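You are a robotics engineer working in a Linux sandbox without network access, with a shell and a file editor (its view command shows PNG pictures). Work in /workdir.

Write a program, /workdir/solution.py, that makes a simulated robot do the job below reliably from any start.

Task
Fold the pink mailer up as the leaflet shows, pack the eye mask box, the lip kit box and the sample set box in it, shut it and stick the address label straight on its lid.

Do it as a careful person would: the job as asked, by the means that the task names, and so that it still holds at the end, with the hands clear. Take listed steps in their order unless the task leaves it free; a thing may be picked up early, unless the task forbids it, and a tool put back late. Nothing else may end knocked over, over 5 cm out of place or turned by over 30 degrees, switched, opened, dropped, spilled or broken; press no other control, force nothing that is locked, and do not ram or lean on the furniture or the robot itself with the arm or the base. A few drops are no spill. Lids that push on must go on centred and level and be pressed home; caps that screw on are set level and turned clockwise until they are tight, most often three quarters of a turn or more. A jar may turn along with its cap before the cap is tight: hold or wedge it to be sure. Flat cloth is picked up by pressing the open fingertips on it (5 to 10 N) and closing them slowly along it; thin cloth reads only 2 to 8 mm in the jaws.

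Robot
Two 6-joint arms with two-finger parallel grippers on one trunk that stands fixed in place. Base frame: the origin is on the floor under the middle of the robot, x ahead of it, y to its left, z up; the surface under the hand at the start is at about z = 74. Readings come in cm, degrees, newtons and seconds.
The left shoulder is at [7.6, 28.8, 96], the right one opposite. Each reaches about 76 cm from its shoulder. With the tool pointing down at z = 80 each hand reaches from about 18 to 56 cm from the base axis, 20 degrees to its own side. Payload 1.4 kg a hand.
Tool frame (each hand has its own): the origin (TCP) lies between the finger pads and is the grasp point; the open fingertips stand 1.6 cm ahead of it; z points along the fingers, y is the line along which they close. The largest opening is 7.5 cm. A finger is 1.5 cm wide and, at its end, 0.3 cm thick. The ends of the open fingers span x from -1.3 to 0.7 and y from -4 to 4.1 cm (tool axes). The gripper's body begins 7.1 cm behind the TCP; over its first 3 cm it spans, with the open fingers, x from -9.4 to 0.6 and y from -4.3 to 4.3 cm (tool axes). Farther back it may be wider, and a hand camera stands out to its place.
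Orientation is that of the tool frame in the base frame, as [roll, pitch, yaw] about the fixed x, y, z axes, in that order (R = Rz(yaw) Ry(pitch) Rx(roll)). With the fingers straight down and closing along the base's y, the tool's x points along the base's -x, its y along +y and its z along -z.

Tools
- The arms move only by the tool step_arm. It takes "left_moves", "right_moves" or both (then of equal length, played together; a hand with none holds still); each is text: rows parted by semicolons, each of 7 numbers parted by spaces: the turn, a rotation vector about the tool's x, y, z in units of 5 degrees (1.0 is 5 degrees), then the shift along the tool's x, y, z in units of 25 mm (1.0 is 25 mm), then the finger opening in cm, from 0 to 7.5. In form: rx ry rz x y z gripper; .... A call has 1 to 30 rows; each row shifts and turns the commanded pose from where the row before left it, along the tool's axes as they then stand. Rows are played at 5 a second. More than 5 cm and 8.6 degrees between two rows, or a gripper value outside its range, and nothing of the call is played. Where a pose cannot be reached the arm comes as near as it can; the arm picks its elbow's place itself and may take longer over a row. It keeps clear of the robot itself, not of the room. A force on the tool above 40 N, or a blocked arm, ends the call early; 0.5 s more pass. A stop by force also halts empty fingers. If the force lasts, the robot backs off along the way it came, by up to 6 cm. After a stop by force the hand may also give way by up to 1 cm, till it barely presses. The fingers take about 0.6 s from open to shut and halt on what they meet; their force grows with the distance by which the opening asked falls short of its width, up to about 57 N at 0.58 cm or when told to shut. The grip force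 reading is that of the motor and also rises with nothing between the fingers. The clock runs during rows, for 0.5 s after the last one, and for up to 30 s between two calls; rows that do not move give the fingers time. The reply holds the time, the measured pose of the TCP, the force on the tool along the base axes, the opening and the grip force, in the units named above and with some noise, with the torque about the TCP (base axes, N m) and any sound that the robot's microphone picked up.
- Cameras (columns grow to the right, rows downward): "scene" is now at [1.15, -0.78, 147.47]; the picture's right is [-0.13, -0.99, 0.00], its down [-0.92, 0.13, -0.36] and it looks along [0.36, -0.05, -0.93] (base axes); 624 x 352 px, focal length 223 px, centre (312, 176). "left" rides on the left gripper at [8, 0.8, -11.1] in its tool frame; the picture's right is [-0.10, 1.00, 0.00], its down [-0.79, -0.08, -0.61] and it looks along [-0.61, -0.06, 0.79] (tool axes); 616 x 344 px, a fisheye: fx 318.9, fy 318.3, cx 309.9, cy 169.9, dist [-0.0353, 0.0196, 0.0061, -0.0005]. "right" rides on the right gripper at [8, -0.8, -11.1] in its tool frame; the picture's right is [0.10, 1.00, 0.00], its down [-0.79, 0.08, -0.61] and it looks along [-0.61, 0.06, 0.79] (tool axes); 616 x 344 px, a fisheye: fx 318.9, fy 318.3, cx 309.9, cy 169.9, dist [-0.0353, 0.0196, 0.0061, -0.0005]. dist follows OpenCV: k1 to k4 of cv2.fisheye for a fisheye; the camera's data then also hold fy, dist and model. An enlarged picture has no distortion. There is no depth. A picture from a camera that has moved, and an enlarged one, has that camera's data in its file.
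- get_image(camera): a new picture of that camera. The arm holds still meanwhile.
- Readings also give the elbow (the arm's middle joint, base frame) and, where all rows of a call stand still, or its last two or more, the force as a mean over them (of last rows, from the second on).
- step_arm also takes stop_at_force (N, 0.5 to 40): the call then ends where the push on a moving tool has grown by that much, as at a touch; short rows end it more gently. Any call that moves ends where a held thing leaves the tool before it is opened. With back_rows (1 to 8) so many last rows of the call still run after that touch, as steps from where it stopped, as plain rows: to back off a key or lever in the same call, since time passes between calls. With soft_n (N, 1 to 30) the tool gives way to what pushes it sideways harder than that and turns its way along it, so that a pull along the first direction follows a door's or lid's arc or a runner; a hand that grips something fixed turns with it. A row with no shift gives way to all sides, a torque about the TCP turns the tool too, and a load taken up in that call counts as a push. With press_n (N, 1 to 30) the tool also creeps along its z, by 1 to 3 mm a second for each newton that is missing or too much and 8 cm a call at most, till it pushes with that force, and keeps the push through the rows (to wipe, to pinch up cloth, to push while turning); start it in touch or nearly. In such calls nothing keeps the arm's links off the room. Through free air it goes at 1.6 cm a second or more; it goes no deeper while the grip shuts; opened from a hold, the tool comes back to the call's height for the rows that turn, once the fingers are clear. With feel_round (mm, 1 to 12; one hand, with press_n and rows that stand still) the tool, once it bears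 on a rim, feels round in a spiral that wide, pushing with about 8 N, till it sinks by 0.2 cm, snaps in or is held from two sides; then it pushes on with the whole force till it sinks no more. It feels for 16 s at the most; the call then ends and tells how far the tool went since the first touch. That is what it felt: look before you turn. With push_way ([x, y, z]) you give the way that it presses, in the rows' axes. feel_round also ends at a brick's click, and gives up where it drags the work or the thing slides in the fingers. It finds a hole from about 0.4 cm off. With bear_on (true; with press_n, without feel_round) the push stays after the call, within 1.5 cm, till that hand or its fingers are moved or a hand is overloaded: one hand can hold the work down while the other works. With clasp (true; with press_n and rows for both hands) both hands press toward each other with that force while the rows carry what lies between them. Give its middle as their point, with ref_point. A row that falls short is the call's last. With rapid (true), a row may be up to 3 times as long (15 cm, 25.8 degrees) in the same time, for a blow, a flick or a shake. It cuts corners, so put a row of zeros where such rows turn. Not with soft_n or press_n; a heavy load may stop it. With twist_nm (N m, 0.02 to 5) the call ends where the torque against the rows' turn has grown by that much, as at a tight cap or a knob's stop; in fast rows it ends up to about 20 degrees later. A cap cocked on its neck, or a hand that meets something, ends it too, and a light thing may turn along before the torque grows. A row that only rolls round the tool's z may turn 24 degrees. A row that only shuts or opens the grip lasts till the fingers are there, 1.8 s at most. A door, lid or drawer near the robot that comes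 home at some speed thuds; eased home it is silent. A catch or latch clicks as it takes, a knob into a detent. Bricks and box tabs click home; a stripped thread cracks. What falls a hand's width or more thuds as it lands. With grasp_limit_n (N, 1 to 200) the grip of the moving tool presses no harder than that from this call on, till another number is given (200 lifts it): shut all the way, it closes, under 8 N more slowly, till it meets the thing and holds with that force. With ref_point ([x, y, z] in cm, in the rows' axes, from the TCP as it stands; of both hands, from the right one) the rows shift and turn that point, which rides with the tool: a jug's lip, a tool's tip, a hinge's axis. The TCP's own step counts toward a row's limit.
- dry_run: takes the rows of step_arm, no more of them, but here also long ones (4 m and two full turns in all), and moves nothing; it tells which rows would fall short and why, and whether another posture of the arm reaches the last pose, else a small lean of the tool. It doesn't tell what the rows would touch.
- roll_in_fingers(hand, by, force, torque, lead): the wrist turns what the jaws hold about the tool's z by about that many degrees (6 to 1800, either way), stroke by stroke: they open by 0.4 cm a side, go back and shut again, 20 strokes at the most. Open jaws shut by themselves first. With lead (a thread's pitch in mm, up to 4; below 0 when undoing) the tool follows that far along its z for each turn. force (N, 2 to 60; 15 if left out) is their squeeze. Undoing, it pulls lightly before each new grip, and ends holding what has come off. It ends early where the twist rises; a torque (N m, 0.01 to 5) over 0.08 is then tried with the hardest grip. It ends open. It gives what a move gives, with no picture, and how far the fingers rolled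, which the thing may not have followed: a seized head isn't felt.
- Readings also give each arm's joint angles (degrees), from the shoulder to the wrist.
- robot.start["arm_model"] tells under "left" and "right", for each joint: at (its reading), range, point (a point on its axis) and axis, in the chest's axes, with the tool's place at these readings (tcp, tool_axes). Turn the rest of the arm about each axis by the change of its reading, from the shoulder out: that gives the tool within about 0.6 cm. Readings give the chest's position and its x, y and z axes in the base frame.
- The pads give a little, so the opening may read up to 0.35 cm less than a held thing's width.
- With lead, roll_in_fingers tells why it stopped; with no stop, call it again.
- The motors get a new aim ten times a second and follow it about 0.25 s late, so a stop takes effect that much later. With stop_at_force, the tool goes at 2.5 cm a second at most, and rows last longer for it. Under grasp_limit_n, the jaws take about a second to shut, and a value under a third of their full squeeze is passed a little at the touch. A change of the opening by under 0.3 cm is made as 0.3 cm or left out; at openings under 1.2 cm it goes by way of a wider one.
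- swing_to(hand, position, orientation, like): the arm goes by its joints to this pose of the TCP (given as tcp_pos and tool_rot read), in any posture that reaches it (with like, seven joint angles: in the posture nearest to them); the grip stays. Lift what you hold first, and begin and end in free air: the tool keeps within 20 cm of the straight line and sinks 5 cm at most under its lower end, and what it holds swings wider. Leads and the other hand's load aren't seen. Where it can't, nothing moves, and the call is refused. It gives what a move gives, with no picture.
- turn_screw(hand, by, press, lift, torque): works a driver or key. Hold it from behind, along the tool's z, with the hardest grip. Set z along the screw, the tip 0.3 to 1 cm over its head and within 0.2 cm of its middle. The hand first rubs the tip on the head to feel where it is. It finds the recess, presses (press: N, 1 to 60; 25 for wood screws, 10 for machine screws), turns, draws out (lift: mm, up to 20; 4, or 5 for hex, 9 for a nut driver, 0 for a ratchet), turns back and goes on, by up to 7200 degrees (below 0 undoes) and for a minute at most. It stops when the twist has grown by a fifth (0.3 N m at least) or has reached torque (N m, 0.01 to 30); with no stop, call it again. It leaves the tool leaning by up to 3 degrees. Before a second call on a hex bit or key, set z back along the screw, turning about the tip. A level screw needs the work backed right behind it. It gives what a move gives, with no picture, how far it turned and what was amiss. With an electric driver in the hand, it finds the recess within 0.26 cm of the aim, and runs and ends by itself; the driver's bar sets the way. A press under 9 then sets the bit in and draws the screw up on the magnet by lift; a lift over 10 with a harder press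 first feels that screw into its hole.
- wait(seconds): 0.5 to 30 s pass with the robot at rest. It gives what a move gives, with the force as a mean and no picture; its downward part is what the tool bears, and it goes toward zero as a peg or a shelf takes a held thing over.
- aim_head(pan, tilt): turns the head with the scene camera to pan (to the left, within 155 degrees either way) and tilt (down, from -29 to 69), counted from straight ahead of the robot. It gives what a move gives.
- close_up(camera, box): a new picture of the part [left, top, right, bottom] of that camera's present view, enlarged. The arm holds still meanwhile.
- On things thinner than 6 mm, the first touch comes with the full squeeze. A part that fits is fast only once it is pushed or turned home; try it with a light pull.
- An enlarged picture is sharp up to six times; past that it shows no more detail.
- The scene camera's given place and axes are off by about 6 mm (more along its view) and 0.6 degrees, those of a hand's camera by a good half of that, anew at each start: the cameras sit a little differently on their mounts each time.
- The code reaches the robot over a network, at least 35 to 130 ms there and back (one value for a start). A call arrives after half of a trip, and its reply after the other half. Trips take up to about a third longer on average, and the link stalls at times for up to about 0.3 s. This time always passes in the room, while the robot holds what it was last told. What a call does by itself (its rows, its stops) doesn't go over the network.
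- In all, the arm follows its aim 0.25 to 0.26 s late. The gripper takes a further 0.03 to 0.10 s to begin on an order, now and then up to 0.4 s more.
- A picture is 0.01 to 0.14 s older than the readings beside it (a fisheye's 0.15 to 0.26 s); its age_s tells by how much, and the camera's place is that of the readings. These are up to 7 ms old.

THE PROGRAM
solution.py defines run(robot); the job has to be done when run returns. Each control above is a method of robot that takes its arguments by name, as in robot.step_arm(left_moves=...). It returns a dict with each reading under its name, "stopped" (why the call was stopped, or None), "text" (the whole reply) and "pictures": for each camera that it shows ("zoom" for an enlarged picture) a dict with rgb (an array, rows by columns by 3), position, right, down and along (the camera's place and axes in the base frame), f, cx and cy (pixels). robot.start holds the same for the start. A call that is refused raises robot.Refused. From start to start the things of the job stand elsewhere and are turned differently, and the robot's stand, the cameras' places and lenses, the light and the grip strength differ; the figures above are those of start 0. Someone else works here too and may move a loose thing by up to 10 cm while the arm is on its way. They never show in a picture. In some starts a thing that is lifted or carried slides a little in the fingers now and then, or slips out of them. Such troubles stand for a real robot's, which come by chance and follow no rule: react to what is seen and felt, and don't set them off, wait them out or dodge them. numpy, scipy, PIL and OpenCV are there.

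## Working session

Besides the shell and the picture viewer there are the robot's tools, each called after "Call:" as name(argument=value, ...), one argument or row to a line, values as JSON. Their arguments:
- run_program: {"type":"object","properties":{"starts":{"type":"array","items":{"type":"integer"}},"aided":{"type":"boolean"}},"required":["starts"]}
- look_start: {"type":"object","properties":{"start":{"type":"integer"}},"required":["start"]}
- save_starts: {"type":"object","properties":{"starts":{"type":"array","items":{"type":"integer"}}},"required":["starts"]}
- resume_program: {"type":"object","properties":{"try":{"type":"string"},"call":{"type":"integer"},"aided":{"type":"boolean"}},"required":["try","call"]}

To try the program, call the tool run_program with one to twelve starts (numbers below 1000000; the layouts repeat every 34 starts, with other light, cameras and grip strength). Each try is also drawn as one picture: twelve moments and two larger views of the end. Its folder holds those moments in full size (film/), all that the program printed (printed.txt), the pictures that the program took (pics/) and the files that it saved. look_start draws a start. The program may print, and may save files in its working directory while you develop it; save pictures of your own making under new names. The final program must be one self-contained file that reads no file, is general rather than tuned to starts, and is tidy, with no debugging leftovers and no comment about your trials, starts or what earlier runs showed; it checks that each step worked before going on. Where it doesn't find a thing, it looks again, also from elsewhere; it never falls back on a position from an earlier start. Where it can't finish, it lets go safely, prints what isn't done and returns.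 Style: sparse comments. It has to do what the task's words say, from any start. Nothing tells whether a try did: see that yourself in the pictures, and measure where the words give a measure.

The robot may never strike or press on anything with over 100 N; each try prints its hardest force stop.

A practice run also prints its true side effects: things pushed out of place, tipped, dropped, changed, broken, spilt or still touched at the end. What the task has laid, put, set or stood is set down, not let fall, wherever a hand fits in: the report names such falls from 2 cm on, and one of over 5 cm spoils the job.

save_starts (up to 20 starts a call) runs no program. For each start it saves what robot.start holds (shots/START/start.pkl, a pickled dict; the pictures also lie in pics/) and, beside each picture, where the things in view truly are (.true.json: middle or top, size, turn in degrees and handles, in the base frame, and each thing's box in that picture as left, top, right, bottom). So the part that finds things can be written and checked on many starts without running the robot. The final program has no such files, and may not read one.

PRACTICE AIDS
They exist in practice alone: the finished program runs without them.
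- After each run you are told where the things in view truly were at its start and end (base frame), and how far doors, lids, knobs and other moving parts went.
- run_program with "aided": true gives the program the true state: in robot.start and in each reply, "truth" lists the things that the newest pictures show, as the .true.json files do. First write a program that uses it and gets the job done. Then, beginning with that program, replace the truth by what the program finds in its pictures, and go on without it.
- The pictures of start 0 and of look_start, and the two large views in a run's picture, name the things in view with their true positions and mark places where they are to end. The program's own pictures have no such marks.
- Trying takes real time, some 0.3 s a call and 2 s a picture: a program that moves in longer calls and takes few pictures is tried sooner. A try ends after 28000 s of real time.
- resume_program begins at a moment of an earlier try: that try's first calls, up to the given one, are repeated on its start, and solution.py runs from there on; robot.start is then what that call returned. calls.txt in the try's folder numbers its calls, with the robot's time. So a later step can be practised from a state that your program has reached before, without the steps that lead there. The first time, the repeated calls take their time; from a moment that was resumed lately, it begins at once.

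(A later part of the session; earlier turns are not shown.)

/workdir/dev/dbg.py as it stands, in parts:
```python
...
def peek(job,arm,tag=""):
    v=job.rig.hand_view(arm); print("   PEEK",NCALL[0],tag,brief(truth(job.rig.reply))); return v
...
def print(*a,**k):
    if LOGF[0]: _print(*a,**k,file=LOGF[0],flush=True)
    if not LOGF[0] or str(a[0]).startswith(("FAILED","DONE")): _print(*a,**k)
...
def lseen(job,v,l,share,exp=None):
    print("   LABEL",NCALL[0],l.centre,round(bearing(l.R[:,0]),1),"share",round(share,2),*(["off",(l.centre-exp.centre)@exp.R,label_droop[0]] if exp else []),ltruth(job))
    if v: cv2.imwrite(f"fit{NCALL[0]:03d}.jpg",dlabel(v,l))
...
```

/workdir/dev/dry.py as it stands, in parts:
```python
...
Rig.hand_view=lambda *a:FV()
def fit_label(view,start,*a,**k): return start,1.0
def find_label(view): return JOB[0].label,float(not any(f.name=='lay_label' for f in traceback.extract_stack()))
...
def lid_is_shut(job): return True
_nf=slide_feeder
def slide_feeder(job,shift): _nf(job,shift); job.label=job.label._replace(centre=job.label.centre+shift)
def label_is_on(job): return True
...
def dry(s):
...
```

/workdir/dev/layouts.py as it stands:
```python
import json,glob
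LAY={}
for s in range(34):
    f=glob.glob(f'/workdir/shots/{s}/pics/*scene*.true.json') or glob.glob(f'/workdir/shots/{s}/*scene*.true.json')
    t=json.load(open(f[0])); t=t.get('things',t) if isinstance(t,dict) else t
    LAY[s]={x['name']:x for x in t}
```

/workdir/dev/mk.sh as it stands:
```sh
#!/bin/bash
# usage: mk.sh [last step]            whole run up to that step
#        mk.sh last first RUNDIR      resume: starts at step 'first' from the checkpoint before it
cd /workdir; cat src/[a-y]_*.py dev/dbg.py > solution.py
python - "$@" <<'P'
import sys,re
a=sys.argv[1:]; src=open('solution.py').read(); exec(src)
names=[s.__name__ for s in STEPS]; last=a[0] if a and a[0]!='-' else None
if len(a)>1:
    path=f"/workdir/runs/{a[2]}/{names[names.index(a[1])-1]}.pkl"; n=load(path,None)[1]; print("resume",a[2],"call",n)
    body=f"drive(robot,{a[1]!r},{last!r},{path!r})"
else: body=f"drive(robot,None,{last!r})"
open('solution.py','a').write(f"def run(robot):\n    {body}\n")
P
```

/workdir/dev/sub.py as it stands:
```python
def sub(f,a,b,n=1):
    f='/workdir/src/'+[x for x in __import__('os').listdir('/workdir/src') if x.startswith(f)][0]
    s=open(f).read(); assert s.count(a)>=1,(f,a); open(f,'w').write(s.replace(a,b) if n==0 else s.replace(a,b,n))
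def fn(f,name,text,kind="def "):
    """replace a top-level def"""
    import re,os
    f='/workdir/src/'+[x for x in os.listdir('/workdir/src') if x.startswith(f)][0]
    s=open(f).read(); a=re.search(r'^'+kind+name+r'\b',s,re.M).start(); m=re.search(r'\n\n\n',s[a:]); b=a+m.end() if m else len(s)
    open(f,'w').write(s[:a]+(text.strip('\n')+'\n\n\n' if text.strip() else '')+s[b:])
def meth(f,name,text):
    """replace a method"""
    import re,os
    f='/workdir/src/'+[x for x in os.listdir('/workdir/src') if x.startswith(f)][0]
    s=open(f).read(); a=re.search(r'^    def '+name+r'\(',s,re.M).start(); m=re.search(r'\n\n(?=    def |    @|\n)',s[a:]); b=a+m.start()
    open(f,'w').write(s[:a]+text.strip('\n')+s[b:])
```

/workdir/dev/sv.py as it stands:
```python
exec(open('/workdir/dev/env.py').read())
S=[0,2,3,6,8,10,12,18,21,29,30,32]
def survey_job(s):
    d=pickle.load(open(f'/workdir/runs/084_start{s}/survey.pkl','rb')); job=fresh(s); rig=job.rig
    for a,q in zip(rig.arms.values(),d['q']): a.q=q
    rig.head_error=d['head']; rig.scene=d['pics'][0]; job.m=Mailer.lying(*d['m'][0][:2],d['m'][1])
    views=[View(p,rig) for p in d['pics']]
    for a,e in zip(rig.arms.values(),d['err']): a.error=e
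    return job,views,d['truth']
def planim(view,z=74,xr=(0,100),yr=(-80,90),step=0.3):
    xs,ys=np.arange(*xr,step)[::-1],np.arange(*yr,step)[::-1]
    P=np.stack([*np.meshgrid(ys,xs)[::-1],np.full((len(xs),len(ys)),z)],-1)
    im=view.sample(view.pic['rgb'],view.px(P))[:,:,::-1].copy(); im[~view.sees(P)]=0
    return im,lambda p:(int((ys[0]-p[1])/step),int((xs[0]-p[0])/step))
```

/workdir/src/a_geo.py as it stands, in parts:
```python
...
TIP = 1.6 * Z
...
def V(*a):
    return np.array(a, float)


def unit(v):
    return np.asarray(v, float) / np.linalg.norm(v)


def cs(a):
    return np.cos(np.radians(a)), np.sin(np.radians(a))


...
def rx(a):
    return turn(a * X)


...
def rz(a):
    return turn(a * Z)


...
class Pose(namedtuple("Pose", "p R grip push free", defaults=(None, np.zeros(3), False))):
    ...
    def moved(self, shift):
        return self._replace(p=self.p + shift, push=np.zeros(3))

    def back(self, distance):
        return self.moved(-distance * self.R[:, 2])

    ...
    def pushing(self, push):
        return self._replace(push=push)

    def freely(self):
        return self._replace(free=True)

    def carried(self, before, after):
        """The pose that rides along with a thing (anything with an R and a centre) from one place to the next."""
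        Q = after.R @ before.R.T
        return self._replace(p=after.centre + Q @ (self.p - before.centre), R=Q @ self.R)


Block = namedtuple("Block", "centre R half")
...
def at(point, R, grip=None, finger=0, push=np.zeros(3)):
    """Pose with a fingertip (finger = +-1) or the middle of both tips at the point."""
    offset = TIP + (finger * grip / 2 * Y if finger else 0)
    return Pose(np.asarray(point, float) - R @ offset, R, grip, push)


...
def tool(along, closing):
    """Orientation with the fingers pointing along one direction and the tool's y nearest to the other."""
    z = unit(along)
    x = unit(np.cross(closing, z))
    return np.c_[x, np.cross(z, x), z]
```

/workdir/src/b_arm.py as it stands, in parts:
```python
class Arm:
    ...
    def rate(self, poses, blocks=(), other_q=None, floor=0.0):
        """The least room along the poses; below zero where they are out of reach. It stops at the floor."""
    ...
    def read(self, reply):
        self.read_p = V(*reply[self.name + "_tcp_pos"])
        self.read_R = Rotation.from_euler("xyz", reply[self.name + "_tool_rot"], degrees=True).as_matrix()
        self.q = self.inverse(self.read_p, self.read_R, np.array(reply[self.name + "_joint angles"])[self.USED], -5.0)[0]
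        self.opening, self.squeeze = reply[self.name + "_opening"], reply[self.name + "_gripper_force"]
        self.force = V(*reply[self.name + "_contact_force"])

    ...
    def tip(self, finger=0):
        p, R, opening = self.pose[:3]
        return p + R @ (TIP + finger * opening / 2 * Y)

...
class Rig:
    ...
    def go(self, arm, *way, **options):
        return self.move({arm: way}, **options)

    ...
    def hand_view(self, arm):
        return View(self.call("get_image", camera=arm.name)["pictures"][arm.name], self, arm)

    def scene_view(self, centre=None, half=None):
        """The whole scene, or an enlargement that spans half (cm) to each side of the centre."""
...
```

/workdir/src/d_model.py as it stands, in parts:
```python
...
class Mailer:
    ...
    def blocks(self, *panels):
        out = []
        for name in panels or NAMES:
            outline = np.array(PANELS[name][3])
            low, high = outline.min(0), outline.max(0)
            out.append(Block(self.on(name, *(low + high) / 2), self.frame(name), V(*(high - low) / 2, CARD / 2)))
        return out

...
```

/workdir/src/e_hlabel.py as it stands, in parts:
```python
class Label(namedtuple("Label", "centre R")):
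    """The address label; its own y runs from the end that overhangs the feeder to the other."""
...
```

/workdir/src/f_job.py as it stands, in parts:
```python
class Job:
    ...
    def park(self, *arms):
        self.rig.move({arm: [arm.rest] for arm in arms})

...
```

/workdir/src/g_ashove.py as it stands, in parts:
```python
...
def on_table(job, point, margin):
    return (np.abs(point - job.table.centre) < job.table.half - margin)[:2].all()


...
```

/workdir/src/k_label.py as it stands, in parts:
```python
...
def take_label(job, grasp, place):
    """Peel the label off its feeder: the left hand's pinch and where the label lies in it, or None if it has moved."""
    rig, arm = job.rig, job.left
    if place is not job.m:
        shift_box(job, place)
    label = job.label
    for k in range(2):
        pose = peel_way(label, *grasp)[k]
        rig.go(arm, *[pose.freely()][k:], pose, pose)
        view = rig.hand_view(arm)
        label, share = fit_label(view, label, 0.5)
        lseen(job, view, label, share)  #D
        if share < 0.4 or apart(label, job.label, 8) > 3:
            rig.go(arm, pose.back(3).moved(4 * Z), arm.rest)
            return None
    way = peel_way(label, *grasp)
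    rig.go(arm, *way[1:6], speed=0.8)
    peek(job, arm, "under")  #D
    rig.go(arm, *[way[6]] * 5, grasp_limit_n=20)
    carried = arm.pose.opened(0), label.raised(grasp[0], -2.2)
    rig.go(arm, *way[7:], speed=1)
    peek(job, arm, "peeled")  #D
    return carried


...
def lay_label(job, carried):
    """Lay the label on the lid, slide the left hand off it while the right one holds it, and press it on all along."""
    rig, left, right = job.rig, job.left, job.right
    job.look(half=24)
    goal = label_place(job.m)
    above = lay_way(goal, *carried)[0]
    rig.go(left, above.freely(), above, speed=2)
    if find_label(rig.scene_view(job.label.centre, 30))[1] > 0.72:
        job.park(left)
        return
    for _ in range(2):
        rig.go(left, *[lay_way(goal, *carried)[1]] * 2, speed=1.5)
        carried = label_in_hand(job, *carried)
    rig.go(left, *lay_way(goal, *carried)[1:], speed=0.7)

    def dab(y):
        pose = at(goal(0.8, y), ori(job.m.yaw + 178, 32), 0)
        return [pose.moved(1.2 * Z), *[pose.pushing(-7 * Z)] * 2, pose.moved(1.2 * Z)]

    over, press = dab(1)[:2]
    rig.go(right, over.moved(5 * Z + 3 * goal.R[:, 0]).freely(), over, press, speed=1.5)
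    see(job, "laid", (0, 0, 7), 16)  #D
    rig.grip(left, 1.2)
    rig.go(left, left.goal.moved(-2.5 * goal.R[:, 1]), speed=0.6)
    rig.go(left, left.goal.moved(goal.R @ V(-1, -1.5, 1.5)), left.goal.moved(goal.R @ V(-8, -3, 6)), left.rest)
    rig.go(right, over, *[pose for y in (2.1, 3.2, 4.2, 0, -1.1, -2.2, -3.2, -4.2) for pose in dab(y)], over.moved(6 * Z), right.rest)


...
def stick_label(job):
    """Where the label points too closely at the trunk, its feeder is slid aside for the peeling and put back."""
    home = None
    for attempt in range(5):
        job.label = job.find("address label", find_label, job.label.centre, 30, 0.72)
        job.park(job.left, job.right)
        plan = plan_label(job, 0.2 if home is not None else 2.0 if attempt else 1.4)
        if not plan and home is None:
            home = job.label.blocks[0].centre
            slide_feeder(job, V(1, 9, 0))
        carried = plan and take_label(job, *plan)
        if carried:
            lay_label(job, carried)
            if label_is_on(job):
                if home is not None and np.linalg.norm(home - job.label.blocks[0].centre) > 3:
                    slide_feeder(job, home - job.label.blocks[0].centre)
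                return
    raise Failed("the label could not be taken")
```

View /workdir/m1.png

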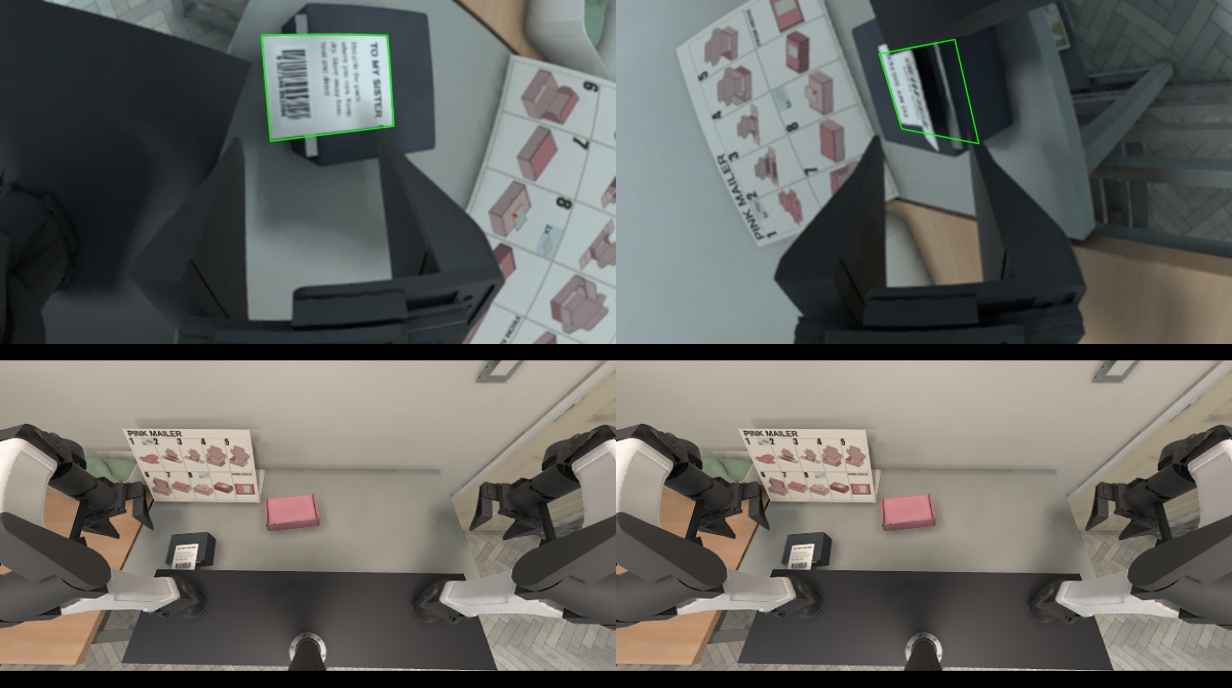

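```bash
cd /workdir && cat > /tmp/ed.py <<'E'
exec(open('/workdir/dev/sub.py').read())
fn('k_l','slide_feeder','''
def slide_feeder(job, shift, swing):
    """Slide and turn the feeder with both fingertips on its side, pushing no harder than it takes."""
    rig, arm, feeder = job.rig, job.left, job.label.blocks[0]
    side = -np.sign(shift @ feeder.R[:, 0])
    places = [Block(feeder.centre + t * shift, rz(t * swing) @ feeder.R, None) for t in np.linspace(0, 1, 13)]

    def way(tilt, lean, sense):
        c, s = cs(tilt)
        touch = at(feeder.centre + feeder.R @ V(6.3 * side, -0.5, 0), feeder.R @ rx(-lean) @ tool(V(-side * s, 0, -c), sense * Y), 5.5)
        near = touch.moved(1.8 * side * feeder.R[:, 0])
        return [near.back(7), near, *[touch.carried(feeder, place) for place in places]]

    def room(poses):
        return min(arm.rate(poses, job.leaflet + job.m.blocks()), 1.5)

    best = max((way(tilt, lean, sense) for tilt in (30, 20) for lean in (0, 10, 20, 30) for sense in (1, -1)), key=room)
    print("   slide", shift, room(best))  #D
    if room(best) < 0 or not on_table(job, places[-1].centre, 7):
        return
    rig.go(arm, best[0].freely(), best[1], speed=1.5)
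    force = 2.0
    for pose in best[2:]:
        while force < 20:
            rig.go(arm, pose.pushing(force * unit(shift)), speed=0.5)
            print("   nudge", force, arm.tip() - pose.p - pose.R @ TIP, arm.force)  #D
            if (pose.p + pose.R @ TIP - arm.tip()) @ unit(shift) < 0.7:
                break
            force += 1
    rig.go(arm, arm.pose, arm.pose.back(8), arm.rest)
''')
sub('k_l','''    peek(job, arm, "peeled")  #D
    return carried
''','''    view = rig.hand_view(arm)
    left_behind, share = fit_label(view, label, 0.3)
    lseen(job, view, left_behind, share)  #D
    if share > 0.55:
        job.park(arm)
        return None
    return carried
''')
sub('k_l','''    if find_label(rig.scene_view(job.label.centre, 30))[1] > 0.72:
        job.park(left)
        return
''','')
sub('k_l',"where the label lies in it, or None if it has moved.","where the label lies in it, or None if that missed.")
sub('k_l',"slide_feeder(job, V(1, 9, 0))","slide_feeder(job, V(2, 8.5, 0), -10)")
sub('k_l',"slide_feeder(job, home - job.label.blocks[0].centre)","slide_feeder(job, 0.85 * (home - job.label.blocks[0].centre), 0)")
s=open('/workdir/dev/dry.py').read()
s=s.replace("def slide_feeder(job,shift): _nf(job,shift); job.label=job.label._replace(centre=job.label.centre+shift)","def slide_feeder(job,shift,sw): _nf(job,shift,sw); R=rz(sw)@job.label.R; job.label=Label(job.label(0,3.55)+shift-3.55*R[:,1],R)")
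s=s.replace("def fit_label(view,start,*a,**k): return start,1.0","def fit_label(view,start,*a,**k): return start,float(a!=(0.3,))")
open('/workdir/dev/dry.py','w').write(s)
E
python /tmp/ed.py; (python dev/dry.py 0 11 28 > /tmp/a.txt 2>&1 & python dev/dry.py 12 31 6 > /tmp/b.txt 2>&1; wait); cut -c1-600 /tmp/a.txt /tmp/b.txt; dev/mk.sh - stick_label 095_start0
```

```text
== 0 sim 674s cpu 58s | places [ 0. -3.] -4 | scooped 0 | plan wings [39.  2.] -87 2.4 | plan 3.2 (40, 12, -1) [47.  0.] -100
     HIT pack:121 r mailer 0.1; HIT slide_feeder:106 l feeder 0.0; HIT slide_feeder:106 l feeder -0.7; HIT slide_feeder:106 l feeder -1.4; HIT slide_feeder:106 l feeder -2.2; HIT slide_feeder:106 l feeder -2.9; HIT slide_feeder:106 l feeder -3.6; HIT slide_feeder:106 l feeder -3.8; HIT slide_feeder:111 l feeder -3.8; HIT slide_feeder:106 l feeder -0.0; HIT slide_feeder:106 l feeder -0.6; HIT slide_feeder:106 l feeder -1.3; HIT slide_feeder:106 l feeder -1.9; HIT slide_feeder:106 l feeder -2.5; HIT slide_feeder:106 l feeder -3.1; HIT slide_feeder:106 l feeder -3.7
== 11 sim 644s cpu 52s | places [0. 0.] -6 | scooped 0 | plan wings [36.  4.] -83 2.1 | plan 3.2 (40, 12, -1) [47.  0.] -100
     HIT pack:121 r mailer 0.1
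== 28 sim 656s cpu 55s | places [ 0. -6.] -10 | shove left [46.31 13.73 74.  ] [31.5   8.23 74.  ] [ 36.14 -11.89  74.  ] -121 | scooped 0 | plan wings [37.5  2. ] -87 2.3 | plan 3.0 (40, 12, -1) [42. -2.] -115
     HIT pack:121 r mailer 0.1
== 12 sim 633s cpu 52s | places [0. 0.] -4 | scooped 0 | plan wings [36.  4.] -83 2.1 | plan 0.7 (68, 24, -1) [47.  0.] -100
     HIT pack:121 r mailer 0.1
== 31 sim 647s cpu 54s | places [ 0. -6.] -12 | scooped 0 | plan wings [36.  2.] -87 2.2 | plan 2.1 (60, 12, -1) [42. -2.] -115
     HIT pack:121 r mailer 0.1; HIT pack:135 r mailer 0.1; HIT fold_wing:55 l leaflet 0.6
== 6 sim 643s cpu 54s | places [ 0. -4.] -10 | scooped 0 | plan wings [37.5  2. ] -87 2.3 | plan 3.1 (40, 0, -1) [42. -2.] -115
     HIT pack:121 r mailer 0.1; HIT pack:135 r mailer 0.1
resume 095_start0 call 260
```

Call:
resume_program(
  try="095_start0",
  call=260,
  aided=true,
)

```text
start 0: the program ran to its end; ended at 680 s after 91 calls; force stops 0; side effects: none; picture: runs/104_start0/film.png
truly, at the start (base frame, cm): pink mailer middle [30.8, 7.3, 74.1], turned -103.0 degrees; eye mask box middle [32.4, -26.6, 74.8], turned 145.0 degrees; pink mailer inside top [31.2, 7.2, 74.3], turned -103.0 degrees; lip kit box middle [26.0, -43.5, 74.8], turned -168.0 degrees; sample set box middle [51.3, -22.8, 74.8], turned -83.0 degrees; address label middle [21.4, 38.8, 81.5], turned -83.0 degrees; pink mailer back wall middle [39.7, 5.3, 74.1], turned to -0.0 degrees (shut 90.0, open 0.0); pink mailer front wall middle [22.0, 9.2, 74.1], turned to 0.0 degrees (shut 90.0, open 0.0); pink mailer left outer wall middle [33.5, 19.5, 74.1], turned to -0.0 degrees (shut 90.0, open 0.0); pink mailer right outer wall middle [28.1, -4.9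, 74.1], turned to -0.0 degrees (shut 90.0, open 0.0); pink mailer left back ear middle [42.1, 16.7, 74.1], turned to 0.0 degrees (shut 90.0, open 0.0); pink mailer right back ear middle [37.0, -6.0, 74.1], turned to 0.0 degrees (shut 90.0, open 0.0); pink mailer left front ear middle [24.7, 20.6, 74.1], turned to -0.0 degrees (shut 90.0, open 0.0); pink mailer left wall top middle [34.3, 22.9, 74.1], turned to 0.0 degrees (shut 90.0, open 0.0); pink mailer right front ear middle [19.6, -2.1, 74.1], turned to -0.0 degrees (shut 90.0, open 0.0); pink mailer lid middle [48.4, 3.4, 74.1], turned to -0.0 degrees (shut 90.0, open 0.0)
truly, at the end (base frame, cm): pink mailer middle [46.2, 0.1, 74.1], turned -99.0 degrees; pink mailer inside top [46.6, 0.1, 74.3], turned -99.0 degrees; address label middle [45.3, -2.0, 80.4], turned -98.0 degrees; label feeder middle [24.8, 39.9, 77.7], turned -83.0 degrees; mailer leaflet middle [58.4, 41.2, 87.3], turned -90.0 degrees; pink mailer right wall top middle [44.9, -8.8, 80.5], turned to 81.9 degrees (shut 90.0, open 0.0)
truly, parts that move: pink mailer back wall turns from 90 (shut) to 0 (open) degrees: -0 at the start, -0 to 91 on the way, 90.9 at the end; pink mailer front wall turns from 90 (shut) to 0 (open) degrees: 0 at the start, 0 to 89.4 on the way, 89.4 at the end; pink mailer left outer wall turns from 90 (shut) to 0 (open) degrees: -0 at the start, -0 to 90.4 on the way, 89.6 at the end; pink mailer right outer wall turns from 90 (shut) to 0 (open) degrees: -0 at the start, -0 to 90.4 on the way, 89.6 at the end; pink mailer left back ear turns from 90 (shut) to 0 (open) degrees: 0 at the start, 0 to 0 on the way, 0 at the end; pink mailer right back ear turns from 90 (shut) to 0 (open) degrees: 0 at the start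, 0 to 0 on the way, 0 at the end; pink mailer left front ear turns from 90 (shut) to 0 (open) degrees: -0 at the start, -0 to -0 on the way, -0 at the end; pink mailer left wall top turns from 90 (shut) to 0 (open) degrees: 0 at the start, 0 to 82.1 on the way, 82.1 at the end
DONE
```

```bash
cd /workdir && grep -v "nudge" runs/104_start0/log.txt | cut -c1-190; dev/mk.sh; cp -r src dev/src_105
```

```text
STEP stick_label
   find address label 0.88
   slide [2.  8.5 0. ] 1.5
   find address label 0.64
   find address label 0.9
   plan 1.3 (40, 24, -1) [47.  0.] -100
   LOOK 296 (46.8,-0.0,-98) moved [-0.2 -0. ] 2 share 0.64/114 err [ 0.55 -0.32] -0 z0.0 tilt0  | 
   LABEL 298 [21.55 46.85 82.05] -82.1 share 0.72 [([20.5, 46.1, 81.5], -82.0, 0)]
   LABEL 300 [21.17 46.64 82.21] -82.7 share 0.47 [([20.5, 46.1, 81.5], -82.0, 0)]
   PEEK 302 under M=([46.2,0.3,74.1],-98.0,0) topR=81.9
   LABEL 305 [20.65 47.73 82.14] -86.0 share 0.11 [([20.7, 46.5, 88.6], -81.0, 47)]
   LOOK 306 (46.7,-0.0,-98) moved [-0. -0.] 0 share 0.64/114 err [ 0.54 -0.33] -0 z0.0 tilt0  | 
   LABEL 310 [47.82 -1.04 84.53] -96.9 share 0.83 off [-1.4   1.01 -0.06] [-1.4   1.02  0.17  2.54  3.74] [([47.4, -1.2, 85.1], -96.0, 44)]
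   box [ 0.16 -0.16  0.  ] -0.34078106819342224
   LABEL 313 [46.76 -2.45 85.46] -98.9 share 0.77 off [ 0.12 -0.16  0.22] [ 0.12 -0.16  0.18  0.24 -0.61] [([46.4, -2.4, 85.7], -98.0, 41)]
   box [ 0.18 -0.29  0.  ] -0.6069908176482244
   SEE 316 laid M=([46.2,0.1,74.1],-99.0,0) back=91 earFR=89.5 front=89.4 innerL=97.2 innerR=97.4 lid=91.4 outerL=89.6 outerR=89.6 topL=82.1 topR=81.9 wingL=103 wingR=103.1
   LOOK 323 (46.7,-0.2,-99) moved [-0.  -0.2] -1 share 0.67/120 err [ 0.51 -0.32] -0 z0.0 tilt0 lid=94 | 
   LABEL 324 [45.61 -2.32 80.6 ] -98.3 share 1.0 off [ 0.24 -0.86  0.01] [ 0.24 -0.86  0.01  0.69 -0.06] [([45.3, -2.0, 80.4], -98.0, 2)]
   slide [ 1.02 -6.12  0.  ] 1.5
SAVED stick_label call 351 t 679.7
DONE
```

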